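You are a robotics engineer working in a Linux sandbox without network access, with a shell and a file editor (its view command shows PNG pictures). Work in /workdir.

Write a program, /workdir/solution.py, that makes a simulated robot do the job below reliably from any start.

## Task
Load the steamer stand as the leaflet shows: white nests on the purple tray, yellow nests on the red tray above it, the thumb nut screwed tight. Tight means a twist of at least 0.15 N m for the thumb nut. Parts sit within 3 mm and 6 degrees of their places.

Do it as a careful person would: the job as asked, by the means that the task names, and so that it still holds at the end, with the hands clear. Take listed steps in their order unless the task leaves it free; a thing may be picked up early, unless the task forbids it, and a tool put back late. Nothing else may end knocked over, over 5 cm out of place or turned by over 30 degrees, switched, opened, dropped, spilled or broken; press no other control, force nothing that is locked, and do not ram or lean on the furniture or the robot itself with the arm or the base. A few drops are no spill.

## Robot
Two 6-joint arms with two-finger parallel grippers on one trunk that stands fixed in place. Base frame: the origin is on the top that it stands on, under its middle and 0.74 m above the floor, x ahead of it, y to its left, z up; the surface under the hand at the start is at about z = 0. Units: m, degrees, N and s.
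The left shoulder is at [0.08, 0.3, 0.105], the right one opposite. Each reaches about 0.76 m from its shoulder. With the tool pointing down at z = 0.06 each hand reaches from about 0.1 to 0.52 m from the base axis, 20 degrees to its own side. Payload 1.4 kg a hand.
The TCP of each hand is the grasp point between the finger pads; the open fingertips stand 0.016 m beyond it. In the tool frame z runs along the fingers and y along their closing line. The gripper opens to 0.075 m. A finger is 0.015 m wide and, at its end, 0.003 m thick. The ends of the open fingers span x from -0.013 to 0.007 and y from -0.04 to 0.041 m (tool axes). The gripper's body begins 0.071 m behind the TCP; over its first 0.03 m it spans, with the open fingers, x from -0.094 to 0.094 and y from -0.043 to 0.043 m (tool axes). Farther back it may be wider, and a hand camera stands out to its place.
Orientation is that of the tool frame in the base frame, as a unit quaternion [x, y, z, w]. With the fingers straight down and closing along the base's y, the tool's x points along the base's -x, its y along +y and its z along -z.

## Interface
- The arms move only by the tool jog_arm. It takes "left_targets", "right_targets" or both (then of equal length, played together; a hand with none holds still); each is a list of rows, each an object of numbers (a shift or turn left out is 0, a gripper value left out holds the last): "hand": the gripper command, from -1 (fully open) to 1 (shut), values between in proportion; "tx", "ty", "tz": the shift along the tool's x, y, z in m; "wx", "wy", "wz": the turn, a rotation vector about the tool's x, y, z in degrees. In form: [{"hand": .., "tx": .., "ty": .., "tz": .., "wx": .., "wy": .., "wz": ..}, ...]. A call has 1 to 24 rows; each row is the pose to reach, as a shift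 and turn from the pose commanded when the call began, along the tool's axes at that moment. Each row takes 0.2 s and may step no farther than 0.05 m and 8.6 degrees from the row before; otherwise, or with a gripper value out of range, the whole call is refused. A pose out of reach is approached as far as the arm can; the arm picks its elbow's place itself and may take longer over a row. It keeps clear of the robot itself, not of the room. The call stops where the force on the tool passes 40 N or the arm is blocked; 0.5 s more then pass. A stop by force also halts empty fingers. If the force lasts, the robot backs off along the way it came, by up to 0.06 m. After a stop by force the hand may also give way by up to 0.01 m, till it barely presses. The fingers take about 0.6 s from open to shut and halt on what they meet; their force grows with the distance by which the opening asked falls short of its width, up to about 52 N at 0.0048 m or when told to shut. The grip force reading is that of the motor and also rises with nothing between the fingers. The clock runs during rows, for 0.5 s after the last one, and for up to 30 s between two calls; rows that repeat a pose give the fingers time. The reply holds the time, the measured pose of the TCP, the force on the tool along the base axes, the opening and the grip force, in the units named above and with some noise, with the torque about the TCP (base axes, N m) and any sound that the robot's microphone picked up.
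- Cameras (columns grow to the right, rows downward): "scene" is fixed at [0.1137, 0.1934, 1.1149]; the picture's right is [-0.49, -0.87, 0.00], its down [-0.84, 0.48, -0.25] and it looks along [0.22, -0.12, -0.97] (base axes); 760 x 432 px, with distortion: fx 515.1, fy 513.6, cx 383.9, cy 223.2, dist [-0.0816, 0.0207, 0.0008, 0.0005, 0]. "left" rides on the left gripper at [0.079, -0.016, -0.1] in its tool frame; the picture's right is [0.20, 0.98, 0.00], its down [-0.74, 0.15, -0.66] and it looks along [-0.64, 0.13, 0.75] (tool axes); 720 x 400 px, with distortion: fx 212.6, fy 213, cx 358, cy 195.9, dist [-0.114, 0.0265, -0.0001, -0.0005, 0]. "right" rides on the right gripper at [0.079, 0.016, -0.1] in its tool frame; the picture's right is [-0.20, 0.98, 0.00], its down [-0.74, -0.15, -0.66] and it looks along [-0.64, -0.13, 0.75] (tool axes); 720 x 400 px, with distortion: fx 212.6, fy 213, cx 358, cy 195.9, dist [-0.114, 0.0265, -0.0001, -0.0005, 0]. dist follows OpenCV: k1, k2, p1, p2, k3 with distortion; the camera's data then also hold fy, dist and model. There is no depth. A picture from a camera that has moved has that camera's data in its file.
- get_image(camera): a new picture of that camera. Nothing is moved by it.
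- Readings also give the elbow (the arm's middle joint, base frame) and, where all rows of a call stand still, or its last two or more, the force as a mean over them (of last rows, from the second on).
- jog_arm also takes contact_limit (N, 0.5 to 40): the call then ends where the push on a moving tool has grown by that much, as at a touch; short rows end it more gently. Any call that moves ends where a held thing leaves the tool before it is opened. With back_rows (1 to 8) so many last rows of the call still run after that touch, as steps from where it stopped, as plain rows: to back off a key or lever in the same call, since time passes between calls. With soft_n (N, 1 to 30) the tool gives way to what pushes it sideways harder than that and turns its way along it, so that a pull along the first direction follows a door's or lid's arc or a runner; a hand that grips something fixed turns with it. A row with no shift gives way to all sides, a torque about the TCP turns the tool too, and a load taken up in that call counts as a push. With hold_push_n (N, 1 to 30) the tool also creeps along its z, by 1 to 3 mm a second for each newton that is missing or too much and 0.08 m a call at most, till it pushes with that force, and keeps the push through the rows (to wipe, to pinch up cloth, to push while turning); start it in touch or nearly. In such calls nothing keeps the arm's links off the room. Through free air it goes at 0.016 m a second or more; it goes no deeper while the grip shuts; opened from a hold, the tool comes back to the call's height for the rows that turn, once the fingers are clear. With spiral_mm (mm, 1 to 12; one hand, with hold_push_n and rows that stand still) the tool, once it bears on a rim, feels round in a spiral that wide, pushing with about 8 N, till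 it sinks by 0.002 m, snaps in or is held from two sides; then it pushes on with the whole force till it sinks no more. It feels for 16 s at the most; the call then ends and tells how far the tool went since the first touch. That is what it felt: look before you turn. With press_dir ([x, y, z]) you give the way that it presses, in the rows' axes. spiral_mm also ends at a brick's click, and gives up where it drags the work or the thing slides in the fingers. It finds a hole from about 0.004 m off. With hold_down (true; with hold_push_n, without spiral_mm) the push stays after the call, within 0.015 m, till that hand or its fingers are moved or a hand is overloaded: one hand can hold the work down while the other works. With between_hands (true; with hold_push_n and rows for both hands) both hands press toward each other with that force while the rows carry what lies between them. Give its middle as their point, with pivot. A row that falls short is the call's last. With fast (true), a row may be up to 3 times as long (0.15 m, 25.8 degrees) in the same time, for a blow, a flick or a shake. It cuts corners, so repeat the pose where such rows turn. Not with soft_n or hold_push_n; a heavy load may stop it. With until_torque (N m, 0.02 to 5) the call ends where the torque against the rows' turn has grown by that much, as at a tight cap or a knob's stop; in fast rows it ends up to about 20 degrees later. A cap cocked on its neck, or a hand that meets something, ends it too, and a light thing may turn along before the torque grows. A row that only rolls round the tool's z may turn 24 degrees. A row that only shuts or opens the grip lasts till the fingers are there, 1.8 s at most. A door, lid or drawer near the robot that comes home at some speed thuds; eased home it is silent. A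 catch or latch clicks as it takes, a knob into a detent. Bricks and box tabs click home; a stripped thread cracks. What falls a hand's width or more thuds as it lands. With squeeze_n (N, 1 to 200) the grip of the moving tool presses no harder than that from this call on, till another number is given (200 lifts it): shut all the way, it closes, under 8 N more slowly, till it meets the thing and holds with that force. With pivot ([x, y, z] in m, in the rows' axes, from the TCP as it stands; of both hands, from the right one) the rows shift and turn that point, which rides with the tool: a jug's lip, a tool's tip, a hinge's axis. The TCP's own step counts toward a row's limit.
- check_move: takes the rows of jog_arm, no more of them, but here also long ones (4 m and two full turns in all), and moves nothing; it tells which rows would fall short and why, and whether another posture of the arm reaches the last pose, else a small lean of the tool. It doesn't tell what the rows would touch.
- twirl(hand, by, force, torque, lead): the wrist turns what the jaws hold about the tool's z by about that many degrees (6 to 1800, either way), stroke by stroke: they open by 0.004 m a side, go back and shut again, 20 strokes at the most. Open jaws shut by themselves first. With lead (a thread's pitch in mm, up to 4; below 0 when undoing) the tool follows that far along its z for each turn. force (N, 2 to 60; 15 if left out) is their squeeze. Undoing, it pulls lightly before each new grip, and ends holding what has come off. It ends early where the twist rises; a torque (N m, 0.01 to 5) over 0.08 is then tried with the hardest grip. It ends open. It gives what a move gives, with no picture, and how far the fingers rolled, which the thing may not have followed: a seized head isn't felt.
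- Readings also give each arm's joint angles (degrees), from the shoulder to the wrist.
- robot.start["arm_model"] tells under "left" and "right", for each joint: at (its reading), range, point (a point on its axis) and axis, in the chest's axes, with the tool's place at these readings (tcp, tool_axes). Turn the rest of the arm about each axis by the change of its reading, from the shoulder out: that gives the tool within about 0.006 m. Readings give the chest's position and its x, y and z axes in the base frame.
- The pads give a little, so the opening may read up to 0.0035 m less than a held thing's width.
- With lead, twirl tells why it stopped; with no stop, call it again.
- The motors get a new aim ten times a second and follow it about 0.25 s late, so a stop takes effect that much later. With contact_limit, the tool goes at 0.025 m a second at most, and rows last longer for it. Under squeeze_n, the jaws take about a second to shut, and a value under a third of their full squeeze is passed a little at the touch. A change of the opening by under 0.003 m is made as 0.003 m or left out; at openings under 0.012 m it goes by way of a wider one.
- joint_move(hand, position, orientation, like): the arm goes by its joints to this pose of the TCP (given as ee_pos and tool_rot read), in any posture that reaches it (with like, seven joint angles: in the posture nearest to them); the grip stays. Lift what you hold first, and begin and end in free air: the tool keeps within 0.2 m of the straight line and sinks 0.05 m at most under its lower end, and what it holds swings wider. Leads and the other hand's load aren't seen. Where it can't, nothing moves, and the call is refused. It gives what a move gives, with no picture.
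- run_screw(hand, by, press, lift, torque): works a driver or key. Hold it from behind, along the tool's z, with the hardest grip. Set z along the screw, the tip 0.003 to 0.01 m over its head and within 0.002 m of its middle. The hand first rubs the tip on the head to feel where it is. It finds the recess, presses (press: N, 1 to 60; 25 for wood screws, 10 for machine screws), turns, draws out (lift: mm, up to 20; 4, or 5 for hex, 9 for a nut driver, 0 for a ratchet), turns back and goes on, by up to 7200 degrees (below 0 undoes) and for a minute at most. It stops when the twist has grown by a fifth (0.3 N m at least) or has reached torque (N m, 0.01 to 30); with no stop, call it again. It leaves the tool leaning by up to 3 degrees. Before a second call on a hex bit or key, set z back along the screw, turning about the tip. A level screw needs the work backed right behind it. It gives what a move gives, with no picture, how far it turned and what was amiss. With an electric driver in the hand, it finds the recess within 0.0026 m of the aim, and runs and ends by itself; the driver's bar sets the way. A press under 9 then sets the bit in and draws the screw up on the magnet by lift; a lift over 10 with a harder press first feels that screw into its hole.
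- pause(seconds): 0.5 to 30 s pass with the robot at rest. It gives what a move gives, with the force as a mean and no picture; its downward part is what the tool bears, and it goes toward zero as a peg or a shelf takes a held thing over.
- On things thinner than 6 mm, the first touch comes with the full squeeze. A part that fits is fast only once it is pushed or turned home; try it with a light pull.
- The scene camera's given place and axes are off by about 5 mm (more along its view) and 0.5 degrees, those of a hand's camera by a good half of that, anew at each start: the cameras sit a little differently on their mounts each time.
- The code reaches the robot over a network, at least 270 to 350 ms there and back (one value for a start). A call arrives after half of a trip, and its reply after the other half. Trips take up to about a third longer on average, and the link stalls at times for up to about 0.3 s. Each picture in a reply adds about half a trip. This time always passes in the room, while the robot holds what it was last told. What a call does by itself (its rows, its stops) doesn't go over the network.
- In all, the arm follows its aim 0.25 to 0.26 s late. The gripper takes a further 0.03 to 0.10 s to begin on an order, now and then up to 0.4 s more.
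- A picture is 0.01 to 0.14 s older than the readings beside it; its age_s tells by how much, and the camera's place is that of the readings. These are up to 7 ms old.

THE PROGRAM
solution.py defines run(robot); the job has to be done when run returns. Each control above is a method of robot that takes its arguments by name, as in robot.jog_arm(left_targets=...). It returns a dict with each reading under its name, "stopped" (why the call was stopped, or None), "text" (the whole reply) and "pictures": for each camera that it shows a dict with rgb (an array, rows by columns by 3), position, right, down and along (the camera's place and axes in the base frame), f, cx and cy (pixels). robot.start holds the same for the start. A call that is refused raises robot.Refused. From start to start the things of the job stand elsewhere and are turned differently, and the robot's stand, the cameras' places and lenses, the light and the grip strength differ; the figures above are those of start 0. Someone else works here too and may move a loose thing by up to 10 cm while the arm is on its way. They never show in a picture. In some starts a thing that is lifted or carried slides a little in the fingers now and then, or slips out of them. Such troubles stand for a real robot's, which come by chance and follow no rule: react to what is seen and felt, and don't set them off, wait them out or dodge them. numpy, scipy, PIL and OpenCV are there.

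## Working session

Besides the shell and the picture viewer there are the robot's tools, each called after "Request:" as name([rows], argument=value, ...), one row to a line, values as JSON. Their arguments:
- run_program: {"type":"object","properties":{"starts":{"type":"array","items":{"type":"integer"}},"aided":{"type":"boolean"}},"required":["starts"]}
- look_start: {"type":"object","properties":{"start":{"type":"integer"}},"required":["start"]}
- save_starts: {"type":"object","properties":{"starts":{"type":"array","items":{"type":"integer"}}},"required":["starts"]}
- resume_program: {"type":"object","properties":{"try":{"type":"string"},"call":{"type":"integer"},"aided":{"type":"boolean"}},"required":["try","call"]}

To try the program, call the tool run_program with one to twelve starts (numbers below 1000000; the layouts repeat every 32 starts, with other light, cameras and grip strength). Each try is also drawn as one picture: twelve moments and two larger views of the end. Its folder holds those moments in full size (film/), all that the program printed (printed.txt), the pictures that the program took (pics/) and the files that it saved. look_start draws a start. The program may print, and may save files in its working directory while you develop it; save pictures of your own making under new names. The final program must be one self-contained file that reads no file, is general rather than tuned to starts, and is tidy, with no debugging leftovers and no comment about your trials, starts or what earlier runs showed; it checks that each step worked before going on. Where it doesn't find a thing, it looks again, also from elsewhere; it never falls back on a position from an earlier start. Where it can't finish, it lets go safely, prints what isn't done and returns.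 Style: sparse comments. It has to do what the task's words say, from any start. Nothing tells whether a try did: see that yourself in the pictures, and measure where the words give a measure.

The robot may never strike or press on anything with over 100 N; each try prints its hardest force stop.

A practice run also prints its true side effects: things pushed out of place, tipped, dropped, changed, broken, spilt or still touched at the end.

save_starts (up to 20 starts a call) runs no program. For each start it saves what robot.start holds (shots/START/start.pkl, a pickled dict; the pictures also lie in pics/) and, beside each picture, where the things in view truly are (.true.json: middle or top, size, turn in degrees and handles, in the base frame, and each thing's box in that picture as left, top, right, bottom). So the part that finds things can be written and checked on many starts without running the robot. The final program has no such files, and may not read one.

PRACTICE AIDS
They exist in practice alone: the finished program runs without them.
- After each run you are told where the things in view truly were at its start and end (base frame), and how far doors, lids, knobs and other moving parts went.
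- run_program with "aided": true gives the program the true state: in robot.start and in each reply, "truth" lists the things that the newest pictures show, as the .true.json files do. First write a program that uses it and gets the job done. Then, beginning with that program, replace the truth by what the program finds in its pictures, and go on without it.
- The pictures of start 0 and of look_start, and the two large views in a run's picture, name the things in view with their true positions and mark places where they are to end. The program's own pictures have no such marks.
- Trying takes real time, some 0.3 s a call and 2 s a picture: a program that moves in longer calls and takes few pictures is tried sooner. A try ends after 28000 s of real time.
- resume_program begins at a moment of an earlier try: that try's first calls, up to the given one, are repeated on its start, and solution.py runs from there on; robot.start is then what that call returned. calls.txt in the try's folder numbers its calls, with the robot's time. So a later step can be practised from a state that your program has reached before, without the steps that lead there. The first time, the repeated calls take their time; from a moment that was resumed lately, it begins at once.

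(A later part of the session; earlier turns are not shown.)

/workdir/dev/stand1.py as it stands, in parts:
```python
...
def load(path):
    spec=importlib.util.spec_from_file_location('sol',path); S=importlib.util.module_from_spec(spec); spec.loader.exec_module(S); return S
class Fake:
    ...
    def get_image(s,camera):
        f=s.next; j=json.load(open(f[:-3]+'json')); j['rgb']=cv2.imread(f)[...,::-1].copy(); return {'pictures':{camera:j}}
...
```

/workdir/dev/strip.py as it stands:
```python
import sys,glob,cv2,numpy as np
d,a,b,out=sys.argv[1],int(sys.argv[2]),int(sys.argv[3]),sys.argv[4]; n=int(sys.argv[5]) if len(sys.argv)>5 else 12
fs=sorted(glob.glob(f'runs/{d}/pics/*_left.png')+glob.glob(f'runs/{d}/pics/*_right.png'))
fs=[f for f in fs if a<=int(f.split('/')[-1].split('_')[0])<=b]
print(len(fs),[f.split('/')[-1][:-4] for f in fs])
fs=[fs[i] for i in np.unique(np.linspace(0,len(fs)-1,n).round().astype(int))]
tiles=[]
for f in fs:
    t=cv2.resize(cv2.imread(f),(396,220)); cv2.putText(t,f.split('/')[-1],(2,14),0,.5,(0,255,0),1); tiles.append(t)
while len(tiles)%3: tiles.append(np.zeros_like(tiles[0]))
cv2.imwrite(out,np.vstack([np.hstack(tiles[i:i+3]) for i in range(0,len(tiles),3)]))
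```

Request:
run_program(starts=[531,467,499,563], aided=true)

```text
start 531: the program ran to its end; ended at 422 s after 187 calls; force stops 0; side effects: none; picture: runs/050_start531/film.png
truly, at the start (base frame, m): steamer stand middle [0.325, 0.059, 0.074], turned -88.0 degrees; purple lined steaming tray middle [0.27, 0.287, 0.025], turned 65.0 degrees; white noodle nest middle [0.478, 0.197, 0.009], turned -107.0 degrees; white noodle nest middle [0.633, 0.369, 0.009], turned -103.0 degrees; white noodle nest middle [0.504, 0.31, 0.009], turned 160.0 degrees; white noodle nest middle [0.494, 0.423, 0.009], turned 48.0 degrees; red lined steaming tray middle [0.307, -0.268, 0.025], turned 73.0 degrees; yellow noodle nest middle [0.467, 0.094, 0.009], turned -130.0 degrees; yellow noodle nest middle [0.494, -0.034, 0.009], turned 151.0 degrees; yellow noodle nest middle [0.497, -0.13, 0.009], turned 157.0 degrees; yellow noodle nest middle [0.608, -0.241, 0.009], turned 116.0 degrees; thumb nut middle [0.227, -0.073, 0.012], turned 57.0 degrees; plunger cap middle [0.375, 0.51, 0.011], turned 90.0 degrees; stiff dough ball middle [0.265, 0.545, 0.023], turned 90.0 degrees; plunger peg middle [0.375, 0.585, 0.053], turned 90.0 degrees; stiff dough ball middle [0.265, 0.605, 0.023], turned 90.0 degrees
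truly, at the end (base frame, m): steamer stand middle [0.325, 0.059, 0.074], turned -88.0 degrees; purple lined steaming tray middle [0.325, 0.059, 0.057], turned 3.0 degrees; white noodle nest middle [0.478, 0.197, 0.009], turned -107.0 degrees; white noodle nest middle [0.633, 0.369, 0.009], turned -103.0 degrees; white noodle nest middle [0.504, 0.31, 0.009], turned 160.0 degrees; white noodle nest middle [0.494, 0.423, 0.009], turned 48.0 degrees; red lined steaming tray middle [0.307, -0.268, 0.025], turned 73.0 degrees; yellow noodle nest middle [0.467, 0.094, 0.009], turned -130.0 degrees; yellow noodle nest middle [0.494, -0.034, 0.009], turned 151.0 degrees; yellow noodle nest middle [0.497, -0.13, 0.009], turned 157.0 degrees; yellow noodle nest middle [0.608, -0.241, 0.009], turned 116.0 degrees; thumb nut middle [0.227, -0.073, 0.012], turned 57.0 degrees; steamer leaflet middle [0.663, 0.042, 0.133], turned -91.0 degrees
The stand is loaded and the thumb nut is tight.

start 467: the program ran to its end; ended at 442 s after 197 calls; force stops 0; side effects: none; picture: runs/050_start467/film.png
truly, at the start (base frame, m): steamer stand middle [0.325, 0.059, 0.074], turned -88.0 degrees; purple lined steaming tray middle [0.27, 0.287, 0.025], turned 65.0 degrees; white noodle nest middle [0.478, 0.197, 0.009], turned -107.0 degrees; white noodle nest middle [0.633, 0.369, 0.009], turned -103.0 degrees; white noodle nest middle [0.504, 0.31, 0.009], turned 160.0 degrees; white noodle nest middle [0.494, 0.423, 0.009], turned 48.0 degrees; red lined steaming tray middle [0.307, -0.268, 0.025], turned 73.0 degrees; yellow noodle nest middle [0.467, 0.094, 0.009], turned -130.0 degrees; yellow noodle nest middle [0.494, -0.034, 0.009], turned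 151.0 degrees; yellow noodle nest middle [0.497, -0.13, 0.009], turned 157.0 degrees; yellow noodle nest middle [0.608, -0.241, 0.009], turned 116.0 degrees; thumb nut middle [0.227, -0.073, 0.012], turned 57.0 degrees; plunger cap middle [0.375, 0.51, 0.011], turned 90.0 degrees; stiff dough ball middle [0.265, 0.545, 0.023], turned 90.0 degrees; plunger peg middle [0.375, 0.585, 0.053], turned 90.0 degrees; stiff dough ball middle [0.265, 0.605, 0.023], turned 90.0 degrees
truly, at the end (base frame, m): steamer stand middle [0.325, 0.059, 0.074], turned -88.0 degrees; purple lined steaming tray middle [0.325, 0.059, 0.057], turned 1.0 degrees; white noodle nest middle [0.478, 0.197, 0.009], turned -107.0 degrees; white noodle nest middle [0.633, 0.369, 0.009], turned -103.0 degrees; white noodle nest middle [0.504, 0.31, 0.009], turned 160.0 degrees; white noodle nest middle [0.494, 0.423, 0.009], turned 48.0 degrees; red lined steaming tray middle [0.307, -0.268, 0.025], turned 73.0 degrees; yellow noodle nest middle [0.467, 0.094, 0.009], turned -130.0 degrees; yellow noodle nest middle [0.494, -0.034, 0.009], turned 151.0 degrees; yellow noodle nest middle [0.497, -0.13, 0.009], turned 157.0 degrees; yellow noodle nest middle [0.608, -0.241, 0.009], turned 116.0 degrees; thumb nut middle [0.227, -0.073, 0.012], turned 57.0 degrees; steamer leaflet middle [0.663, 0.042, 0.133], turned -91.0 degrees
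The stand is loaded and the thumb nut is tight.

start 499: the program ran to its end; ended at 444 s after 192 calls; force stops 0; side effects: none; picture: runs/050_start499/film.png
truly, at the start (base frame, m): steamer stand middle [0.325, 0.059, 0.074], turned -88.0 degrees; purple lined steaming tray middle [0.27, 0.287, 0.025], turned 65.0 degrees; white noodle nest middle [0.478, 0.197, 0.009], turned -107.0 degrees; white noodle nest middle [0.633, 0.369, 0.009], turned -103.0 degrees; white noodle nest middle [0.504, 0.31, 0.009], turned 160.0 degrees; white noodle nest middle [0.494, 0.423, 0.009], turned 48.0 degrees; red lined steaming tray middle [0.307, -0.268, 0.025], turned 73.0 degrees; yellow noodle nest middle [0.467, 0.094, 0.009], turned -130.0 degrees; yellow noodle nest middle [0.494, -0.034, 0.009], turned 151.0 degrees; yellow noodle nest middle [0.497, -0.13, 0.009], turned 157.0 degrees; yellow noodle nest middle [0.608, -0.241, 0.009], turned 116.0 degrees; thumb nut middle [0.227, -0.073, 0.012], turned 57.0 degrees; plunger cap middle [0.375, 0.51, 0.011], turned 90.0 degrees; stiff dough ball middle [0.265, 0.545, 0.023], turned 90.0 degrees; plunger peg middle [0.375, 0.585, 0.053], turned 90.0 degrees; stiff dough ball middle [0.265, 0.605, 0.023], turned 90.0 degrees
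truly, at the end (base frame, m): steamer stand middle [0.325, 0.059, 0.074], turned -88.0 degrees; purple lined steaming tray middle [0.324, 0.059, 0.057], turned 2.0 degrees; white noodle nest middle [0.478, 0.197, 0.009], turned -107.0 degrees; white noodle nest middle [0.633, 0.369, 0.009], turned -103.0 degrees; white noodle nest middle [0.504, 0.31, 0.009], turned 160.0 degrees; white noodle nest middle [0.494, 0.423, 0.009], turned 48.0 degrees; red lined steaming tray middle [0.307, -0.268, 0.025], turned 73.0 degrees; yellow noodle nest middle [0.467, 0.094, 0.009], turned -130.0 degrees; yellow noodle nest middle [0.494, -0.034, 0.009], turned 151.0 degrees; yellow noodle nest middle [0.497, -0.13, 0.009], turned 157.0 degrees; yellow noodle nest middle [0.608, -0.241, 0.009], turned 116.0 degrees; thumb nut middle [0.227, -0.073, 0.012], turned 57.0 degrees; steamer leaflet middle [0.663, 0.042, 0.133], turned -91.0 degrees
The stand is loaded and the thumb nut is tight.

start 563: the program ran to its end; ended at 448 s after 200 calls; force stops 0; side effects: none; picture: runs/050_start563/film.png
truly, at the start (base frame, m): steamer stand middle [0.325, 0.059, 0.074], turned -88.0 degrees; purple lined steaming tray middle [0.27, 0.287, 0.025], turned 65.0 degrees; white noodle nest middle [0.478, 0.197, 0.009], turned -107.0 degrees; white noodle nest middle [0.633, 0.369, 0.009], turned -103.0 degrees; white noodle nest middle [0.504, 0.31, 0.009], turned 160.0 degrees; white noodle nest middle [0.494, 0.423, 0.009], turned 48.0 degrees; red lined steaming tray middle [0.307, -0.268, 0.025], turned 73.0 degrees; yellow noodle nest middle [0.467, 0.094, 0.009], turned -130.0 degrees; yellow noodle nest middle [0.494, -0.034, 0.009], turned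 151.0 degrees; yellow noodle nest middle [0.497, -0.13, 0.009], turned 157.0 degrees; yellow noodle nest middle [0.608, -0.241, 0.009], turned 116.0 degrees; thumb nut middle [0.227, -0.073, 0.012], turned 57.0 degrees; plunger cap middle [0.375, 0.51, 0.011], turned 90.0 degrees; stiff dough ball middle [0.265, 0.545, 0.023], turned 90.0 degrees; plunger peg middle [0.375, 0.585, 0.053], turned 90.0 degrees; stiff dough ball middle [0.265, 0.605, 0.023], turned 90.0 degrees
truly, at the end (base frame, m): steamer stand middle [0.325, 0.059, 0.074], turned -88.0 degrees; purple lined steaming tray middle [0.324, 0.059, 0.057], turned 2.0 degrees; white noodle nest middle [0.478, 0.197, 0.009], turned -107.0 degrees; white noodle nest middle [0.633, 0.369, 0.009], turned -103.0 degrees; white noodle nest middle [0.504, 0.31, 0.009], turned 160.0 degrees; white noodle nest middle [0.494, 0.423, 0.009], turned 48.0 degrees; red lined steaming tray middle [0.307, -0.268, 0.025], turned 73.0 degrees; yellow noodle nest middle [0.467, 0.094, 0.009], turned -130.0 degrees; yellow noodle nest middle [0.494, -0.034, 0.009], turned 151.0 degrees; yellow noodle nest middle [0.497, -0.13, 0.009], turned 157.0 degrees; yellow noodle nest middle [0.608, -0.241, 0.009], turned 116.0 degrees; thumb nut middle [0.227, -0.073, 0.012], turned 57.0 degrees; steamer leaflet middle [0.663, 0.042, 0.133], turned -91.0 degrees
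The stand is loaded and the thumb nut is tight.
```

```bash
cd /workdir && cp dev/solution_049.py solution.py && for s in 531 467 499 563; do echo == $s; grep -E "SQUARE|on stud|down|held|TROUBLE|measured right stand|measured left stand" runs/050_start$s/notes.txt | tail -34 | cut -c1-190; done
```

```text
== 531
  99.9 #47 measured left stand off 6.1 from 0.42 mark 2 TRUE [0.325, 0.059, 0.074] err [-2.83 -2.85  0.01] yaw -88/-0 tilt 0
  99.9 #47 measured left stand off 1.6 from 0.42 mark 2 TRUE [0.325, 0.059, 0.074] err [-0.2  -1.46 -0.02] yaw -88/0 tilt 0
  99.9 #47 measured right stand off 3.9 from 0.44 mark 2 TRUE [0.325, 0.059, 0.074] err [ 2.2   1.09 -0.02] yaw -88/0 tilt 0
  99.9 #47 measured right stand off 1.4 from 0.49 mark 2 TRUE [0.325, 0.059, 0.074] err [ 2.51  1.33 -0.03] yaw -88/0 tilt 0
 169.3 #73 measured left stand off 0.9 from 0.29 mark 2 TRUE [0.325, 0.059, 0.074] err [ 1.02  1.37 -0.1 ] yaw -88/-0 tilt 0
 234.1 #100 measured right stand off 1.3 from 0.33 mark 2 TRUE [0.325, 0.059, 0.074] err [ 1.04  1.16 -0.42] yaw -88/0 tilt 0
 326.8 #143 measured left stand off 1.6 from 0.42 mark 2 TRUE [0.325, 0.059, 0.074] err [ 0.94  0.93 -0.41] yaw -88/0 tilt 0
 326.8 #143 measured left stand off 1.0 from 0.43 mark 2 TRUE [0.325, 0.059, 0.074] err [ 0.91  1.05 -0.4 ] yaw -88/0 tilt 0
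 326.8 #143 measured right stand off 0.5 from 0.44 mark 2 TRUE [0.325, 0.059, 0.074] err [ 0.96  0.97 -0.41] yaw -88/0 tilt 0
 326.8 #143 measured right stand off 1.4 from 0.49 mark 2 TRUE [0.325, 0.059, 0.074] err [ 0.95  0.92 -0.42] yaw -88/0 tilt 0
 347.4 #148 measured left stand off 1.1 from 0.32 mark 3 TRUE [0.325, 0.059, 0.074] err [ 1.21  1.71 -0.21] yaw -88/0 tilt 0
 351.7 #151 measured left stand off 1.0 from 0.33 mark 3 TRUE [0.325, 0.059, 0.074] err [ 0.99  1.4  -0.36] yaw -88/0 tilt 0
 357.7 #154 measured left stand off 1.3 from 0.32 mark 3 TRUE [0.325, 0.059, 0.074] err [ 0.72  1.18 -0.3 ] yaw -88/0 tilt 0
 357.7 #154 SQUARE 3 [np.int64(89), np.int64(4), np.int64(2)] TRUE [0.325, 0.059, 0.074] err [ 0.72  1.18 -0.3 ] yaw -88/0 tilt 0
 377.0 #165    held TRUE [0.27, 0.287, 0.06] err [2.13 0.77 0.75] yaw 65/65 tilt 0 lean 0.5 pad [-0.16  0.4  41.55]
 392.9 #170 measured right stand off 1.4 from 0.32 mark 3 TRUE [0.325, 0.059, 0.074] err [ 1.07  1.02 -0.47] yaw -88/0 tilt 0
 392.9 #171    held TRUE [0.325, 0.061, 0.181] err [0.91 0.87 1.4 ] yaw 7/7 tilt 1 lean 1.0 pad [ 0.09 -0.15 41.87]
 398.3 #174    held TRUE [0.326, 0.058, 0.163] err [0.87 1.17 1.3 ] yaw 3/3 tilt 1 lean 1.3 pad [ 0.15 -0.2  41.82]
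 398.3 #174 on stud [ 0.54 -0.48 -7.28] [-1.1, -0.3, -1.5]
 401.4 #176    held TRUE [0.324, 0.059, 0.142] err [1.08 1.46 0.27] yaw 3/3 tilt 0 lean 0.5 pad [ 0.06 -0.16 41.86]
 401.4 #176 down 0.113 0 [-0.78  0.36  5.23 -0.28 -0.39  0.01] [-1.1, 1.0, -0.2] TRUE [0.325, 0.059, 0.074] err [ 1.07  1.02 -0.47] yaw -88/0 tilt 0
 404.9 #178    held TRUE [0.325, 0.059, 0.138] err [0.61 1.22 0.16] yaw 8/8 tilt 0 lean 0.4 pad [ 0.1  -0.15 41.89]
 404.9 #178 down 0.106 7 [-0.28  0.35  7.13  0.28 -0.38  5.14] [-0.6, 1.1, 1.9] TRUE [0.325, 0.059, 0.074] err [ 1.07  1.02 -0.47] yaw -88/0 tilt 0
 409.4 #180    held TRUE [0.325, 0.059, 0.129] err [1.32 2.31 1.23] yaw -3/-3 tilt 0 lean 0.1 pad [ 0.13 -0.24 41.82]
 409.4 #180 down 0.106 -7 [ 0.3   1.29 -0.81  0.01  0.07 -6.4 ] [-2.7, -0.3, -3.6] TRUE [0.325, 0.059, 0.074] err [ 1.07  1.02 -0.47] yaw -88/0 tilt 0
 412.8 #182    held TRUE [0.324, 0.059, 0.095] err [1.56 1.81 0.58] yaw 3/2 tilt 0 lean 0.3 pad [ 0.13 -0.25 41.82]
 412.8 #182 down 0.068 -1 [-0.46  0.7   2.8  -0.27  0.01 -0.58] [-0.8, 0.2, -0.8] TRUE [0.325, 0.059, 0.074] err [ 1.07  1.02 -0.47] yaw -88/0 tilt 0
 415.9 #184    held TRUE [0.325, 0.059, 0.057] err [1.23 0.77 1.3 ] yaw 3/3 tilt 0 lean 0.1 pad [ 0.18 -0.21 41.84]
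 415.9 #184 down 0.031 -1 [ 0.21 -0.29  2.77 -0.06 -0.12 -0.5 ] [0.7, -1.3, 1.0] TRUE [0.325, 0.059, 0.074] err [ 1.07  1.02 -0.47] yaw -88/0 tilt 0
== 467
 100.2 #47 measured left stand off 4.6 from 0.42 mark 2 TRUE [0.325, 0.059, 0.074] err [-2.15 -2.35 -0.01] yaw -88/0 tilt 0
 100.2 #47 measured left stand off 2.7 from 0.42 mark 2 TRUE [0.325, 0.059, 0.074] err [-0.76 -1.7  -0.01] yaw -88/0 tilt 0
 100.2 #47 measured right stand off 5.8 from 0.44 mark 2 TRUE [0.325, 0.059, 0.074] err [ 2.21  1.23 -0.02] yaw -88/0 tilt 0
 100.2 #47 measured right stand off 0.8 from 0.50 mark 2 TRUE [0.325, 0.059, 0.074] err [ 2.23  1.19 -0.03] yaw -88/0 tilt 0
 169.4 #73 measured left stand off 1.7 from 0.29 mark 2 TRUE [0.325, 0.059, 0.074] err [ 2.01  1.11 -0.11] yaw -88/-0 tilt 0
 234.5 #100 measured right stand off 1.9 from 0.33 mark 2 TRUE [0.325, 0.059, 0.074] err [ 0.86  0.82 -0.34] yaw -88/-0 tilt 0
 327.6 #143 measured left stand off 1.2 from 0.42 mark 2 TRUE [0.325, 0.059, 0.074] err [ 0.92  0.76 -0.35] yaw -88/0 tilt 0
 327.6 #143 measured left stand off 1.3 from 0.42 mark 2 TRUE [0.325, 0.059, 0.074] err [ 0.82  0.82 -0.33] yaw -88/0 tilt 0
 327.6 #143 measured right stand off 1.2 from 0.44 mark 2 TRUE [0.325, 0.059, 0.074] err [ 0.82  0.78 -0.34] yaw -88/0 tilt 0
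 327.6 #143 measured right stand off 1.4 from 0.50 mark 2 TRUE [0.325, 0.059, 0.074] err [ 0.83  0.73 -0.35] yaw -88/0 tilt 0
 348.0 #148 measured left stand off 2.1 from 0.33 mark 3 TRUE [0.325, 0.059, 0.074] err [ 1.27  1.15 -0.18] yaw -88/0 tilt 0
 352.4 #151 measured left stand off 1.4 from 0.33 mark 3 TRUE [0.325, 0.059, 0.074] err [ 1.13  1.38 -0.12] yaw -88/-0 tilt 0
 358.5 #154 measured left stand off 2.5 from 0.32 mark 3 TRUE [0.325, 0.059, 0.074] err [ 0.68  0.87 -0.16] yaw -88/-0 tilt 0
 358.5 #154 SQUARE 88 [np.int64(88), np.int64(89), np.int64(88)] TRUE [0.325, 0.059, 0.074] err [ 0.68  0.87 -0.16] yaw -88/-0 tilt 0
 377.9 #165    held TRUE [0.271, 0.287, 0.06] err [2.22 0.97 0.02] yaw 65/65 tilt 0 lean 0.4 pad [ 1.01 -0.79 42.68]
 394.0 #170 measured right stand off 4.2 from 0.32 mark 3 TRUE [0.325, 0.059, 0.074] err [ 1.49  0.3  -0.41] yaw -88/-0 tilt 0
 394.0 #171    held TRUE [0.325, 0.061, 0.182] err [1.   0.98 1.17] yaw -2/-2 tilt 0 lean 0.2 pad [ 1.08 -0.8  42.68]
 409.4 #180    held TRUE [0.326, 0.058, 0.164] err [1.03 0.31 0.71] yaw -2/-3 tilt 1 lean 1.4 pad [ 1.13 -0.71 42.72]
 409.4 #180 on stud [ 0.45 -0.37 -6.84] [-0.5, 0.6, -0.6]
 412.6 #182    held TRUE [0.324, 0.059, 0.141] err [1.44 0.59 0.82] yaw -1/-2 tilt 1 lean 0.6 pad [ 0.94 -0.76 42.74]
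 412.6 #182 down 0.113 0 [-0.86  0.01  4.72 -0.55 -0.41  0.4 ] [-0.7, 1.3, -0.1] TRUE [0.325, 0.059, 0.074] err [ 1.49  0.3  -0.41] yaw -88/-0 tilt 0
 415.9 #184    held TRUE [0.325, 0.059, 0.129] err [0.6  0.28 0.66] yaw 6/5 tilt 0 lean 0.4 pad [ 0.89 -0.64 42.8 ]
 415.9 #184 down 0.106 7 [-0.93  0.05 -1.43  0.25  0.14  7.46] [-0.9, 0.7, -1.9] TRUE [0.325, 0.059, 0.074] err [ 1.49  0.3  -0.41] yaw -88/-0 tilt 0
 421.0 #186    held TRUE [0.325, 0.059, 0.129] err [1.5  0.95 0.56] yaw -4/-4 tilt 0 lean 0.3 pad [ 0.96 -1.09 42.79]
 421.0 #186 down 0.106 -7 [-0.02  0.53 -1.53 -0.28  0.1  -2.22] [-0.6, -0.6, -0.5] TRUE [0.325, 0.059, 0.074] err [ 1.49  0.3  -0.41] yaw -88/-0 tilt 0
 425.3 #188    held TRUE [0.325, 0.059, 0.127] err [1.27 0.63 0.64] yaw 7/7 tilt 1 lean 0.7 pad [ 1.03 -1.08 42.81]
 425.3 #188 down 0.106 10 [-0.36  0.54 -3.45  0.54  0.32  8.98] [1.1, 0.2, -0.8] TRUE [0.325, 0.059, 0.074] err [ 1.49  0.3  -0.41] yaw -88/-0 tilt 0
 430.1 #190    held TRUE [0.325, 0.059, 0.128] err [1.77 1.14 0.57] yaw -4/-4 tilt 0 lean 0.3 pad [ 0.95 -1.05 42.78]
 430.1 #190 down 0.106 -4 [ 0.23  0.75 -2.53 -0.22  0.12 -2.25] [-1.3, 0.0, -1.1] TRUE [0.325, 0.059, 0.074] err [ 1.49  0.3  -0.41] yaw -88/-0 tilt 0
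 433.5 #192    held TRUE [0.324, 0.059, 0.094] err [ 1.56 -0.05  1.08] yaw 2/2 tilt 0 lean 0.3 pad [ 0.95 -1.05 42.81]
 433.5 #192 down 0.068 3 [-0.7  -0.43  2.24 -0.11 -0.45  3.53] [-1.0, 1.6, -1.8] TRUE [0.325, 0.059, 0.074] err [ 1.49  0.3  -0.41] yaw -88/-0 tilt 0
 436.8 #194    held TRUE [0.325, 0.059, 0.057] err [ 1.29 -0.43  1.16] yaw 1/1 tilt 0 lean 0.1 pad [ 0.95 -1.06 42.72]
 436.8 #194 down 0.031 3 [-0.12 -0.79  2.57 -0.11 -0.06  3.15] [-0.6, 2.1, -0.1] TRUE [0.325, 0.059, 0.074] err [ 1.49  0.3  -0.41] yaw -88/-0 tilt 0
== 499
 103.1 #47 measured left stand off 5.5 from 0.42 mark 2 TRUE [0.325, 0.059, 0.074] err [-1.27 -2.15  0.01] yaw -88/-0 tilt 0
 103.1 #47 measured left stand off 1.4 from 0.43 mark 2 TRUE [0.325, 0.059, 0.074] err [-1.55 -1.63  0.01] yaw -88/-0 tilt 0
 103.1 #47 measured right stand off 1.3 from 0.43 mark 2 TRUE [0.325, 0.059, 0.074] err [-1.06 -1.05  0.01] yaw -88/-0 tilt 0
 103.1 #47 measured right stand off 3.8 from 0.49 mark 2 TRUE [0.325, 0.059, 0.074] err [ 0.04 -0.23 -0.02] yaw -88/-0 tilt 0
 174.3 #73 measured left stand off 1.6 from 0.34 mark 2 TRUE [0.325, 0.059, 0.074] err [-1.04 -0.68 -0.26] yaw -88/0 tilt 0
 239.0 #99 measured right stand off 0.8 from 0.32 mark 2 TRUE [0.325, 0.059, 0.074] err [-0.64 -0.71 -0.5 ] yaw -88/0 tilt 0
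 334.2 #142 measured left stand off 0.6 from 0.42 mark 2 TRUE [0.325, 0.059, 0.074] err [-0.73 -0.86 -0.5 ] yaw -88/0 tilt 0
 334.2 #142 measured left stand off 0.6 from 0.43 mark 2 TRUE [0.325, 0.059, 0.074] err [-0.71 -0.89 -0.49] yaw -88/0 tilt 0
 334.2 #142 measured right stand off 1.0 from 0.44 mark 2 TRUE [0.325, 0.059, 0.074] err [-0.74 -0.87 -0.5 ] yaw -88/0 tilt 0
 334.2 #142 measured right stand off 1.3 from 0.50 mark 2 TRUE [0.325, 0.059, 0.074] err [-0.73 -0.9  -0.51] yaw -88/0 tilt 0
 355.2 #147 measured left stand off 1.7 from 0.33 mark 3 TRUE [0.325, 0.059, 0.074] err [ 0.01 -0.49 -0.21] yaw -88/0 tilt 0
 359.8 #150 measured left stand off 0.3 from 0.33 mark 3 TRUE [0.325, 0.059, 0.074] err [ 0.14 -0.27 -0.21] yaw -88/0 tilt 0
 366.1 #153 measured left stand off 1.8 from 0.33 mark 3 TRUE [0.325, 0.059, 0.074] err [-0.28 -1.07 -0.34] yaw -88/0 tilt 0
 366.1 #153 SQUARE 2 [np.int64(88), np.int64(3), np.int64(85)] TRUE [0.325, 0.059, 0.074] err [-0.28 -1.07 -0.34] yaw -88/0 tilt 0
 386.7 #164    held TRUE [0.27, 0.288, 0.059] err [ 1.57 -0.56  0.69] yaw 65/65 tilt 0 lean 0.4 pad [-0.49  0.1  41.26]
 403.2 #169 measured right stand off 1.3 from 0.32 mark 3 TRUE [0.325, 0.059, 0.074] err [-0.84 -0.71 -0.35] yaw -88/0 tilt 0
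 403.2 #170    held TRUE [0.322, 0.059, 0.184] err [ 0.16 -0.29  0.19] yaw 2/2 tilt 0 lean 0.3 pad [-0.26  0.06 41.16]
 419.0 #179    held TRUE [0.325, 0.058, 0.163] err [ 0.18 -1.02  0.74] yaw 1/1 tilt 1 lean 1.5 pad [-0.37  0.07 41.21]
 419.0 #179 on stud [ 0.64 -0.76 -7.86] [-0.7, 0.3, -1.7]
 422.3 #181    held TRUE [0.324, 0.06, 0.143] err [-0.24 -1.17 -0.48] yaw 2/2 tilt 1 lean 0.8 pad [-0.43  0.05 41.2 ]
 422.3 #181 down 0.113 0 [-0.09  0.32  5.38 -0.53 -0.67 -0.16] [-1.1, 0.4, 0.2] TRUE [0.325, 0.059, 0.074] err [-0.84 -0.71 -0.35] yaw -88/0 tilt 0
 425.8 #183    held TRUE [0.324, 0.059, 0.138] err [ 0.37 -0.26  0.06] yaw 8/7 tilt 1 lean 0.5 pad [-0.45 -0.02 41.2 ]
 425.8 #183 down 0.106 7 [ 0.44  0.53  6.92  0.18 -0.5   5.32] [-0.4, 1.6, -0.1] TRUE [0.325, 0.059, 0.074] err [-0.84 -0.71 -0.35] yaw -88/0 tilt 0
 430.6 #185    held TRUE [0.325, 0.059, 0.131] err [-0.58 -0.54  0.83] yaw -4/-4 tilt 0 lean 0.1 pad [-0.31 -0.01 41.14]
 430.6 #185 down 0.106 -7 [ 0.23  0.11  0.68 -0.11  0.08 -6.27] [0.0, 0.6, -0.3] TRUE [0.325, 0.059, 0.074] err [-0.84 -0.71 -0.35] yaw -88/0 tilt 0
 434.0 #187    held TRUE [0.324, 0.059, 0.093] err [ 0.12 -0.95  0.19] yaw 2/2 tilt 0 lean 0.1 pad [-0.43 -0.05 41.17]
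 434.0 #187 down 0.068 -0 [-0.08 -0.26  0.29 -0.03  0.09 -0.45] [-0.8, -0.3, -0.5] TRUE [0.325, 0.059, 0.074] err [-0.84 -0.71 -0.35] yaw -88/0 tilt 0
 437.4 #189    held TRUE [0.324, 0.059, 0.057] err [ 0.61 -0.86  0.7 ] yaw 2/2 tilt 0 lean 0.1 pad [-0.4  -0.07 41.16]
 437.4 #189 down 0.031 -0 [ 0.5  -0.2   2.06 -0.06 -0.11 -0.43] [0.1, -0.3, 0.2] TRUE [0.325, 0.059, 0.074] err [-0.84 -0.71 -0.35] yaw -88/0 tilt 0
== 563
 101.8 #47 measured right stand off 6.2 from 0.43 mark 2 TRUE [0.325, 0.059, 0.074] err [ 0.87  0.36 -0.05] yaw -88/0 tilt 0
 101.8 #47 measured right stand off 0.5 from 0.49 mark 2 TRUE [0.325, 0.059, 0.074] err [ 1.05  0.47 -0.05] yaw -88/0 tilt 0
 170.3 #73 measured left stand off 1.7 from 0.31 mark 2 TRUE [0.325, 0.059, 0.074] err [1.09 0.6  0.01] yaw -88/-0 tilt 0
 233.9 #100 measured right stand off 1.2 from 0.32 mark 2 TRUE [0.325, 0.059, 0.074] err [ 1.21  0.6  -0.25] yaw -88/-0 tilt 0
 327.6 #143 measured left stand off 1.3 from 0.41 mark 2 TRUE [0.325, 0.059, 0.074] err [ 0.98  0.25 -0.24] yaw -88/0 tilt 0
 327.6 #143 measured left stand off 0.6 from 0.42 mark 2 TRUE [0.325, 0.059, 0.074] err [ 0.97  0.38 -0.28] yaw -88/0 tilt 0
 327.6 #143 measured right stand off 1.9 from 0.43 mark 2 TRUE [0.325, 0.059, 0.074] err [ 0.87  0.45 -0.29] yaw -88/0 tilt 0
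 327.6 #143 measured right stand off 1.4 from 0.49 mark 2 TRUE [0.325, 0.059, 0.074] err [ 0.93  0.38 -0.3 ] yaw -88/0 tilt 0
 348.4 #148 measured left stand off 2.6 from 0.32 mark 3 TRUE [0.325, 0.059, 0.074] err [ 0.97  0.54 -0.26] yaw -88/0 tilt 0
 352.8 #151 measured left stand off 0.9 from 0.32 mark 3 TRUE [0.325, 0.059, 0.074] err [ 1.06  0.84 -0.38] yaw -88/0 tilt 0
 359.0 #154 measured left stand off 1.1 from 0.32 mark 3 TRUE [0.325, 0.059, 0.074] err [ 0.67  0.43 -0.41] yaw -88/0 tilt 0
 359.0 #154 SQUARE 1 [np.int64(87), np.int64(3), np.int64(1)] TRUE [0.325, 0.059, 0.074] err [ 0.67  0.43 -0.41] yaw -88/0 tilt 0
 380.4 #166    held TRUE [0.271, 0.287, 0.06] err [1.97 1.67 0.72] yaw 65/65 tilt 0 lean 0.2 pad [ 0.07 -0.3  41.72]
 397.0 #171 measured right stand off 1.4 from 0.32 mark 3 TRUE [0.325, 0.059, 0.074] err [ 0.88  0.21 -0.58] yaw -88/0 tilt 0
 397.0 #172    held TRUE [0.323, 0.056, 0.181] err [1.82 1.78 1.2 ] yaw 1/1 tilt 0 lean 0.4 pad [ 0.25 -0.32 41.64]
 405.6 #177    held TRUE [0.326, 0.057, 0.163] err [1.99 1.54 0.99] yaw 1/1 tilt 1 lean 1.5 pad [ 0.19 -0.27 41.7 ]
 405.6 #177 on stud [ 1.72 -0.13 -7.37] [-0.5, -0.4, 0.2]
 408.9 #179    held TRUE [0.326, 0.057, 0.151] err [ 1.55  1.54 -0.01] yaw 1/1 tilt 1 lean 0.7 pad [ 0.07 -0.29 41.68]
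 408.9 #179 down 0.113 0 [ 1.98 -0.81 14.08 -0.23 -0.74 -0.27] [-1.4, 0.3, 4.2] TRUE [0.325, 0.059, 0.074] err [ 0.88  0.21 -0.58] yaw -88/0 tilt 0
 411.2 #181    held TRUE [0.324, 0.057, 0.153] err [1.62 1.82 0.53] yaw 1/1 tilt 1 lean 0.6 pad [ 0.15 -0.29 41.66]
 417.7 #185    held TRUE [0.325, 0.059, 0.142] err [1.53 0.96 0.36] yaw 3/3 tilt 3 lean 3.2 pad [ 0.28 -0.4  41.6 ]
 417.7 #185 down 0.113 4 [-0.37  1.61  5.48  2.05  2.35  2.34] [-0.5, 0.5, 0.2] TRUE [0.325, 0.059, 0.074] err [ 0.88  0.21 -0.58] yaw -88/0 tilt 0
 421.2 #187    held TRUE [0.325, 0.059, 0.139] err [1.19 1.33 0.25] yaw 7/8 tilt 0 lean 0.3 pad [ 0.58 -0.62 41.5 ]
 421.2 #187 down 0.106 9 [0.2  1.11 8.33 0.02 0.31 6.51] [-0.6, 2.0, 1.2] TRUE [0.325, 0.059, 0.074] err [ 0.88  0.21 -0.58] yaw -88/0 tilt 0
 425.5 #189    held TRUE [0.325, 0.059, 0.132] err [1.04 1.38 0.48] yaw -3/-3 tilt 0 lean 0.1 pad [ 0.57 -0.58 41.53]
 425.5 #189 down 0.106 -5 [ 0.16  1.18  1.56  0.04  0.07 -4.23] [-0.1, -1.9, 1.9] TRUE [0.325, 0.059, 0.074] err [ 0.88  0.21 -0.58] yaw -88/0 tilt 0
 430.1 #191    held TRUE [0.325, 0.059, 0.13] err [0.79 1.06 0.94] yaw 8/8 tilt 0 lean 0.3 pad [ 0.7  -0.59 41.5 ]
 430.1 #191 down 0.106 8 [ 0.    0.97  0.02  0.27 -0.18  6.81] [0.4, 0.1, -0.6] TRUE [0.325, 0.059, 0.074] err [ 0.88  0.21 -0.58] yaw -88/0 tilt 0
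 434.8 #193    held TRUE [0.325, 0.059, 0.129] err [0.97 1.34 0.61] yaw -4/-4 tilt 0 lean 0.2 pad [ 0.62 -0.62 41.51]
 434.8 #193 down 0.106 -6 [ 0.06  1.12 -1.3  -0.01  0.14 -5.01] [-0.2, 0.7, -0.5] TRUE [0.325, 0.059, 0.074] err [ 0.88  0.21 -0.58] yaw -88/0 tilt 0
 438.0 #195    held TRUE [0.324, 0.059, 0.091] err [1.79 0.89 0.83] yaw 2/2 tilt 0 lean 0.3 pad [ 0.74 -0.6  41.47]
 438.0 #195 down 0.068 1 [-0.13  0.78 -0.83  0.24  0.12  1.16] [0.1, -0.4, -0.1] TRUE [0.325, 0.059, 0.074] err [ 0.88  0.21 -0.58] yaw -88/0 tilt 0
 441.4 #197    held TRUE [0.324, 0.059, 0.057] err [2.31 1.2  0.66] yaw 2/2 tilt 0 lean 0.1 pad [ 0.7  -0.59 41.51]
 441.4 #197 down 0.031 1 [ 0.49  1.03  2.25  0.11 -0.1   0.97] [-1.6, 0.7, 0.1] TRUE [0.325, 0.059, 0.074] err [ 0.88  0.21 -0.58] yaw -88/0 tilt 0
```

```bash
cd /workdir && python - <<'EOF'
import glob,json
calls=[l.split() for l in open('runs/049_start531/calls.txt')]
g=[c for c in calls if c[3]=='get_image']
fs=sorted(f for f in glob.glob('runs/049_start531/pics/*.png') if not f.split('/')[-1].startswith('000'))
print(len(g),len(fs))
for c,f in zip(g,fs):
    n=int(f.split('/')[-1].split('_')[0])
    if 178<=n<=262:
        j=json.load(open(f[:-3]+'json')); print(c[0],c[1],f.split('/')[-1],[round(x,4) for x in j['position']])
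EOF
cat dev/x18.py; cat dev/build.py
```

```text
241 241
148 347.1 181_left.png [0.32, 0.3182, 0.1912]
151 351.5 184_left.png [0.216, 0.2892, 0.2112]
154 357.6 188_left.png [0.1271, 0.2246, 0.197]
156 363.0 190_left.png [0.1315, 0.2233, 0.1693]
158 366.7 192_left.png [0.1658, 0.2144, 0.1159]
160 369.0 194_left.png [0.1655, 0.2134, 0.094]
162 371.3 196_left.png [0.1654, 0.2152, 0.0756]
165 377.1 200_left.png [0.1661, 0.2152, 0.1105]
171 396.0 206_right.png [0.3345, -0.2218, 0.1441]
172 396.6 207_left.png [0.214, 0.1236, 0.2356]
176 403.0 212_left.png [0.2137, 0.1156, 0.2198]
178 406.1 214_left.png [0.2118, 0.1174, 0.1983]
180 408.3 216_left.png [0.2118, 0.116, 0.2088]
183 412.7 219_left.png [0.2101, 0.107, 0.1922]
185 415.8 221_left.png [0.2033, 0.1049, 0.1891]
190 424.3 227_left.png [0.211, 0.1217, 0.1767]
192 429.1 229_left.png [0.2009, 0.094, 0.1716]
194 435.0 231_left.png [0.2155, 0.1303, 0.1566]
196 438.5 233_left.png [0.2079, 0.1154, 0.1468]
198 443.7 236_left.png [0.2239, 0.143, 0.1461]
200 448.1 238_left.png [0.2103, 0.1229, 0.1475]
202 453.3 240_left.png [0.2293, 0.1493, 0.1479]
204 458.0 242_left.png [0.213, 0.1269, 0.1477]
206 463.0 244_left.png [0.2309, 0.1512, 0.1487]
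208 466.4 246_left.png [0.228, 0.133, 0.1314]
210 470.1 249_left.png [0.2281, 0.1343, 0.1942]
214 485.2 253_left.png [0.177, 0.2465, 0.085]
221 498.9 261_left.png [0.1806, 0.2473, 0.0885]
_run = run


def run(robot):
    import pickle
    first = pickle.load(open('/workdir/shots/500/start.pkl', 'rb'))
    robot.start = {**first, **{k: v for k, v in robot.start.items() if k != 'pictures'}}
    _run(robot)
import glob,sys,re
src=''.join(open(f).read() for f in sorted(glob.glob('/workdir/src/[a-y]_*.py')))
if sys.argv[1]=='final':
    src=''.join(l for l in src.splitlines(True) if not l.rstrip().endswith('#D'))
else:
    src+=open('/workdir/dev/debug.py').read()
    if sys.argv[1]!='dev': src+='\n\n'+open(sys.argv[1]).read()
    src+='\n\nrun = spied(run)\n'
open('/workdir/solution.py','w').write(src); compile(src,'solution.py','exec')
```

```bash
cd /workdir && cat > solution.py <<'EOF'
def run(robot):
    for camera in ('scene', 'right', 'left'):
        reply = robot.get_image(camera=camera)
        for thing in reply.get('truth', []):
            if thing['name'].startswith(('steamer stand', 'purple')):
                print(camera, {k: v for k, v in thing.items() if k != 'box'})
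    reply = robot.pause(seconds=.5)
    print({k: v for k, v in reply.items() if k.startswith('left_')})
EOF
```

```text
(no output)
```

Request:
resume_program(try="049_start531", call=178, aided=true)

```text
start 531: the program ran to its end; ended at 409 s after 4 calls; force stops 0; side effects: ns tray0 is still touched; picture: runs/051_start531/film.png
truly, at the start (base frame, m): steamer stand middle [0.325, 0.059, 0.074], turned -88.0 degrees; purple lined steaming tray middle [0.27, 0.287, 0.025], turned 65.0 degrees; white noodle nest middle [0.478, 0.197, 0.009], turned -107.0 degrees; white noodle nest middle [0.633, 0.369, 0.009], turned -103.0 degrees; white noodle nest middle [0.504, 0.31, 0.009], turned 160.0 degrees; white noodle nest middle [0.494, 0.423, 0.009], turned 48.0 degrees; red lined steaming tray middle [0.307, -0.268, 0.025], turned 73.0 degrees; yellow noodle nest middle [0.467, 0.094, 0.009], turned -130.0 degrees; yellow noodle nest middle [0.494, -0.034, 0.009], turned 151.0 degrees; yellow noodle nest middle [0.497, -0.13, 0.009], turned 157.0 degrees; yellow noodle nest middle [0.608, -0.241, 0.009], turned 116.0 degrees; thumb nut middle [0.227, -0.073, 0.012], turned 57.0 degrees; plunger cap middle [0.375, 0.51, 0.011], turned 90.0 degrees; stiff dough ball middle [0.265, 0.545, 0.023], turned 90.0 degrees; plunger peg middle [0.375, 0.585, 0.053], turned 90.0 degrees; stiff dough ball middle [0.265, 0.605, 0.023], turned 90.0 degrees
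truly, at the end (base frame, m): steamer stand middle [0.325, 0.059, 0.074], turned -88.0 degrees; purple lined steaming tray middle [0.326, 0.057, 0.152], turned 1.0 degrees; white noodle nest middle [0.478, 0.197, 0.009], turned -107.0 degrees; white noodle nest middle [0.633, 0.369, 0.009], turned -103.0 degrees; white noodle nest middle [0.504, 0.31, 0.009], turned 160.0 degrees; white noodle nest middle [0.494, 0.423, 0.009], turned 48.0 degrees; red lined steaming tray middle [0.307, -0.268, 0.025], turned 73.0 degrees; yellow noodle nest middle [0.467, 0.094, 0.009], turned -130.0 degrees; yellow noodle nest middle [0.494, -0.034, 0.009], turned 151.0 degrees; yellow noodle nest middle [0.497, -0.13, 0.009], turned 157.0 degrees; yellow noodle nest middle [0.608, -0.241, 0.009], turned 116.0 degrees; thumb nut middle [0.227, -0.073, 0.012], turned 57.0 degrees; steamer leaflet middle [0.663, 0.042, 0.133], turned -91.0 degrees
scene {'name': 'steamer stand', 'centre': [0.325, 0.059, 0.074], 'size': [0.16, 0.16, 0.148], 'yaw': -88.0, 'tilt': 0, 'foot_top_z': [0.0, 0.148]}
scene {'name': 'purple lined steaming tray', 'centre': [0.326, 0.057, 0.152], 'size': [0.196, 0.196, 0.05], 'yaw': 1.0, 'tilt': 2, 'foot_top_z': [0.123, 0.181]}
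right {'name': 'steamer stand', 'centre': [0.325, 0.059, 0.074], 'size': [0.16, 0.16, 0.148], 'yaw': -88.0, 'tilt': 0, 'foot_top_z': [0.0, 0.148]}
right {'name': 'purple lined steaming tray', 'centre': [0.326, 0.057, 0.152], 'size': [0.196, 0.196, 0.05], 'yaw': 1.0, 'tilt': 2, 'foot_top_z': [0.123, 0.181]}
left {'name': 'steamer stand', 'centre': [0.325, 0.059, 0.074], 'size': [0.16, 0.16, 0.148], 'yaw': -88.0, 'tilt': 0, 'foot_top_z': [0.0, 0.148]}
left {'name': 'purple lined steaming tray', 'centre': [0.326, 0.057, 0.152], 'size': [0.196, 0.196, 0.05], 'yaw': 1.0, 'tilt': 2, 'foot_top_z': [0.123, 0.181]}
{'left_ee_pos': [0.3242, 0.0607, 0.1766], 'left_tool_rot': [0.267, 0.894, -0.117, 0.342], 'left_ft_force': [-2.4, 1.7, 3.9], 'left_mean force': [-2.1, 1.83, 4.16], 'left_moment': [0.04, 0.06, 0.01], 'left_width': 0.026, 'left_grip_force': 25.8, 'left_joint angles': [43.7, -9.6, 0.0, 109.1, 38.4, 95.5, 8.3], 'left_elbow': [0.043, 0.3171, 0.3651]}
```

Request:
resume_program(try="049_start531", call=183, aided=true)

```text
start 531: the program ran to its end; ended at 416 s after 4 calls; force stops 0; side effects: ns tray0 is still touched; picture: runs/052_start531/film.png
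truly, at the start (base frame, m): steamer stand middle [0.325, 0.059, 0.074], turned -88.0 degrees; purple lined steaming tray middle [0.27, 0.287, 0.025], turned 65.0 degrees; white noodle nest middle [0.478, 0.197, 0.009], turned -107.0 degrees; white noodle nest middle [0.633, 0.369, 0.009], turned -103.0 degrees; white noodle nest middle [0.504, 0.31, 0.009], turned 160.0 degrees; white noodle nest middle [0.494, 0.423, 0.009], turned 48.0 degrees; red lined steaming tray middle [0.307, -0.268, 0.025], turned 73.0 degrees; yellow noodle nest middle [0.467, 0.094, 0.009], turned -130.0 degrees; yellow noodle nest middle [0.494, -0.034, 0.009], turned 151.0 degrees; yellow noodle nest middle [0.497, -0.13, 0.009], turned 157.0 degrees; yellow noodle nest middle [0.608, -0.241, 0.009], turned 116.0 degrees; thumb nut middle [0.227, -0.073, 0.012], turned 57.0 degrees; plunger cap middle [0.375, 0.51, 0.011], turned 90.0 degrees; stiff dough ball middle [0.265, 0.545, 0.023], turned 90.0 degrees; plunger peg middle [0.375, 0.585, 0.053], turned 90.0 degrees; stiff dough ball middle [0.265, 0.605, 0.023], turned 90.0 degrees
truly, at the end (base frame, m): steamer stand middle [0.325, 0.059, 0.074], turned -88.0 degrees; purple lined steaming tray middle [0.327, 0.058, 0.145], turned 3.0 degrees; white noodle nest middle [0.478, 0.197, 0.009], turned -107.0 degrees; white noodle nest middle [0.633, 0.369, 0.009], turned -103.0 degrees; white noodle nest middle [0.504, 0.31, 0.009], turned 160.0 degrees; white noodle nest middle [0.494, 0.423, 0.009], turned 48.0 degrees; red lined steaming tray middle [0.307, -0.268, 0.025], turned 73.0 degrees; yellow noodle nest middle [0.467, 0.094, 0.009], turned -130.0 degrees; yellow noodle nest middle [0.494, -0.034, 0.009],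 turned 151.0 degrees; yellow noodle nest middle [0.497, -0.13, 0.009], turned 157.0 degrees; yellow noodle nest middle [0.608, -0.241, 0.009], turned 116.0 degrees; thumb nut middle [0.227, -0.073, 0.012], turned 57.0 degrees; steamer leaflet middle [0.663, 0.042, 0.133], turned -91.0 degrees
scene {'name': 'steamer stand', 'centre': [0.325, 0.059, 0.074], 'size': [0.16, 0.16, 0.148], 'yaw': -88.0, 'tilt': 0, 'foot_top_z': [0.0, 0.148]}
scene {'name': 'purple lined steaming tray', 'centre': [0.327, 0.058, 0.145], 'size': [0.196, 0.196, 0.05], 'yaw': 3.0, 'tilt': 7, 'foot_top_z': [0.104, 0.187]}
right {'name': 'steamer stand', 'centre': [0.325, 0.059, 0.074], 'size': [0.16, 0.16, 0.148], 'yaw': -88.0, 'tilt': 0, 'foot_top_z': [0.0, 0.148]}
right {'name': 'purple lined steaming tray', 'centre': [0.327, 0.058, 0.145], 'size': [0.196, 0.196, 0.05], 'yaw': 3.0, 'tilt': 7, 'foot_top_z': [0.104, 0.187]}
left {'name': 'steamer stand', 'centre': [0.325, 0.059, 0.074], 'size': [0.16, 0.16, 0.148], 'yaw': -88.0, 'tilt': 0, 'foot_top_z': [0.0, 0.148]}
left {'name': 'purple lined steaming tray', 'centre': [0.327, 0.058, 0.145], 'size': [0.196, 0.196, 0.05], 'yaw': 3.0, 'tilt': 7, 'foot_top_z': [0.104, 0.187]}
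{'left_ee_pos': [0.3265, 0.0589, 0.1703], 'left_tool_rot': [0.233, 0.903, -0.103, 0.345], 'left_ft_force': [0.1, -0.4, 1.4], 'left_mean force': [1.03, -0.68, 1.22], 'left_moment': [0.01, 0.03, -0.02], 'left_width': 0.026, 'left_grip_force': 25.6, 'left_joint angles': [44.9, -8.6, 0.0, 109.5, 37.6, 99.3, 12.4], 'left_elbow': [0.046, 0.3141, 0.3661]}
```

Request:
resume_program(try="049_start531", call=196, aided=true)

```text
start 531: the program ran to its end; ended at 442 s after 4 calls; force stops 0; side effects: ns tray0 is still touched; picture: runs/053_start531/film.png
truly, at the start (base frame, m): steamer stand middle [0.325, 0.059, 0.074], turned -88.0 degrees; purple lined steaming tray middle [0.27, 0.287, 0.025], turned 65.0 degrees; white noodle nest middle [0.478, 0.197, 0.009], turned -107.0 degrees; white noodle nest middle [0.633, 0.369, 0.009], turned -103.0 degrees; white noodle nest middle [0.504, 0.31, 0.009], turned 160.0 degrees; white noodle nest middle [0.494, 0.423, 0.009], turned 48.0 degrees; red lined steaming tray middle [0.307, -0.268, 0.025], turned 73.0 degrees; yellow noodle nest middle [0.467, 0.094, 0.009], turned -130.0 degrees; yellow noodle nest middle [0.494, -0.034, 0.009], turned 151.0 degrees; yellow noodle nest middle [0.497, -0.13, 0.009], turned 157.0 degrees; yellow noodle nest middle [0.608, -0.241, 0.009], turned 116.0 degrees; thumb nut middle [0.227, -0.073, 0.012], turned 57.0 degrees; plunger cap middle [0.375, 0.51, 0.011], turned 90.0 degrees; stiff dough ball middle [0.265, 0.545, 0.023], turned 90.0 degrees; plunger peg middle [0.375, 0.585, 0.053], turned 90.0 degrees; stiff dough ball middle [0.265, 0.605, 0.023], turned 90.0 degrees
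truly, at the end (base frame, m): steamer stand middle [0.325, 0.059, 0.074], turned -88.0 degrees; purple lined steaming tray middle [0.325, 0.059, 0.13], turned 2.0 degrees; white noodle nest middle [0.478, 0.197, 0.009], turned -107.0 degrees; white noodle nest middle [0.633, 0.369, 0.009], turned -103.0 degrees; white noodle nest middle [0.504, 0.31, 0.009], turned 160.0 degrees; white noodle nest middle [0.494, 0.423, 0.009], turned 48.0 degrees; red lined steaming tray middle [0.307, -0.268, 0.025], turned 73.0 degrees; yellow noodle nest middle [0.467, 0.094, 0.009], turned -130.0 degrees; yellow noodle nest middle [0.494, -0.034, 0.009], turned 151.0 degrees; yellow noodle nest middle [0.497, -0.13, 0.009], turned 157.0 degrees; yellow noodle nest middle [0.608, -0.241, 0.009], turned 116.0 degrees; thumb nut middle [0.227, -0.073, 0.012], turned 57.0 degrees; steamer leaflet middle [0.663, 0.042, 0.133], turned -91.0 degrees
scene {'name': 'steamer stand', 'centre': [0.325, 0.059, 0.074], 'size': [0.16, 0.16, 0.148], 'yaw': -88.0, 'tilt': 0, 'foot_top_z': [0.0, 0.148]}
scene {'name': 'purple lined steaming tray', 'centre': [0.325, 0.059, 0.13], 'size': [0.196, 0.196, 0.05], 'yaw': 2.0, 'tilt': 0, 'foot_top_z': [0.104, 0.156]}
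right {'name': 'steamer stand', 'centre': [0.325, 0.059, 0.074], 'size': [0.16, 0.16, 0.148], 'yaw': -88.0, 'tilt': 0, 'foot_top_z': [0.0, 0.148]}
right {'name': 'purple lined steaming tray', 'centre': [0.325, 0.059, 0.13], 'size': [0.196, 0.196, 0.05], 'yaw': 2.0, 'tilt': 0, 'foot_top_z': [0.104, 0.156]}
left {'name': 'steamer stand', 'centre': [0.325, 0.059, 0.074], 'size': [0.16, 0.16, 0.148], 'yaw': -88.0, 'tilt': 0, 'foot_top_z': [0.0, 0.148]}
left {'name': 'purple lined steaming tray', 'centre': [0.325, 0.059, 0.13], 'size': [0.196, 0.196, 0.05], 'yaw': 2.0, 'tilt': 0, 'foot_top_z': [0.104, 0.156]}
{'left_ee_pos': [0.3233, 0.061, 0.1542], 'left_tool_rot': [0.239, 0.852, -0.149, 0.442], 'left_ft_force': [-0.4, -0.2, -0.1], 'left_mean force': [0.59, -0.41, -0.28], 'left_moment': [-0.01, 0.03, -0.01], 'left_width': 0.026, 'left_grip_force': 25.6, 'left_joint angles': [45.3, -19.3, 0.0, 129.3, 14.8, 99.0, 9.2], 'left_elbow': [0.013, 0.3481, 0.3541]}
```

```bash
cd /workdir && cp dev/solution_049.py solution.py && python dev/strip.py 049_start531 327 560 dev/m1.png 27
```

```text
83 ['327_left', '332_right', '333_left', '338_left', '340_left', '342_left', '344_left', '346_left', '348_left', '351_left', '356_left', '358_left', '360_left', '362_left', '364_left', '366_left', '368_left', '370_left', '372_left', '377_left', '380_left', '382_left', '384_left', '386_left', '392_left', '395_left', '398_left', '403_left', '406_left', '409_left', '414_right', '417_right', '420_right', '425_right', '428_right', '431_right', '435_left', '437_left', '439_left', '442_left', '444_left', '446_left', '448_left', '450_left', '452_left', '459_left', '461_left', '463_left', '465_left', '467_left', '471_left', '473_left', '475_left', '477_left', '479_left', '485_left', '487_left', '489_left',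 '491_left', '493_left', '495_left', '497_left', '500_left', '502_left', '504_left', '509_left', '515_right', '518_right', '520_right', '523_right', '525_right', '527_right', '530_right', '535_left', '536_right', '541_right', '543_right', '545_right', '547_right', '549_right', '551_right', '555_right', '559_right']
```

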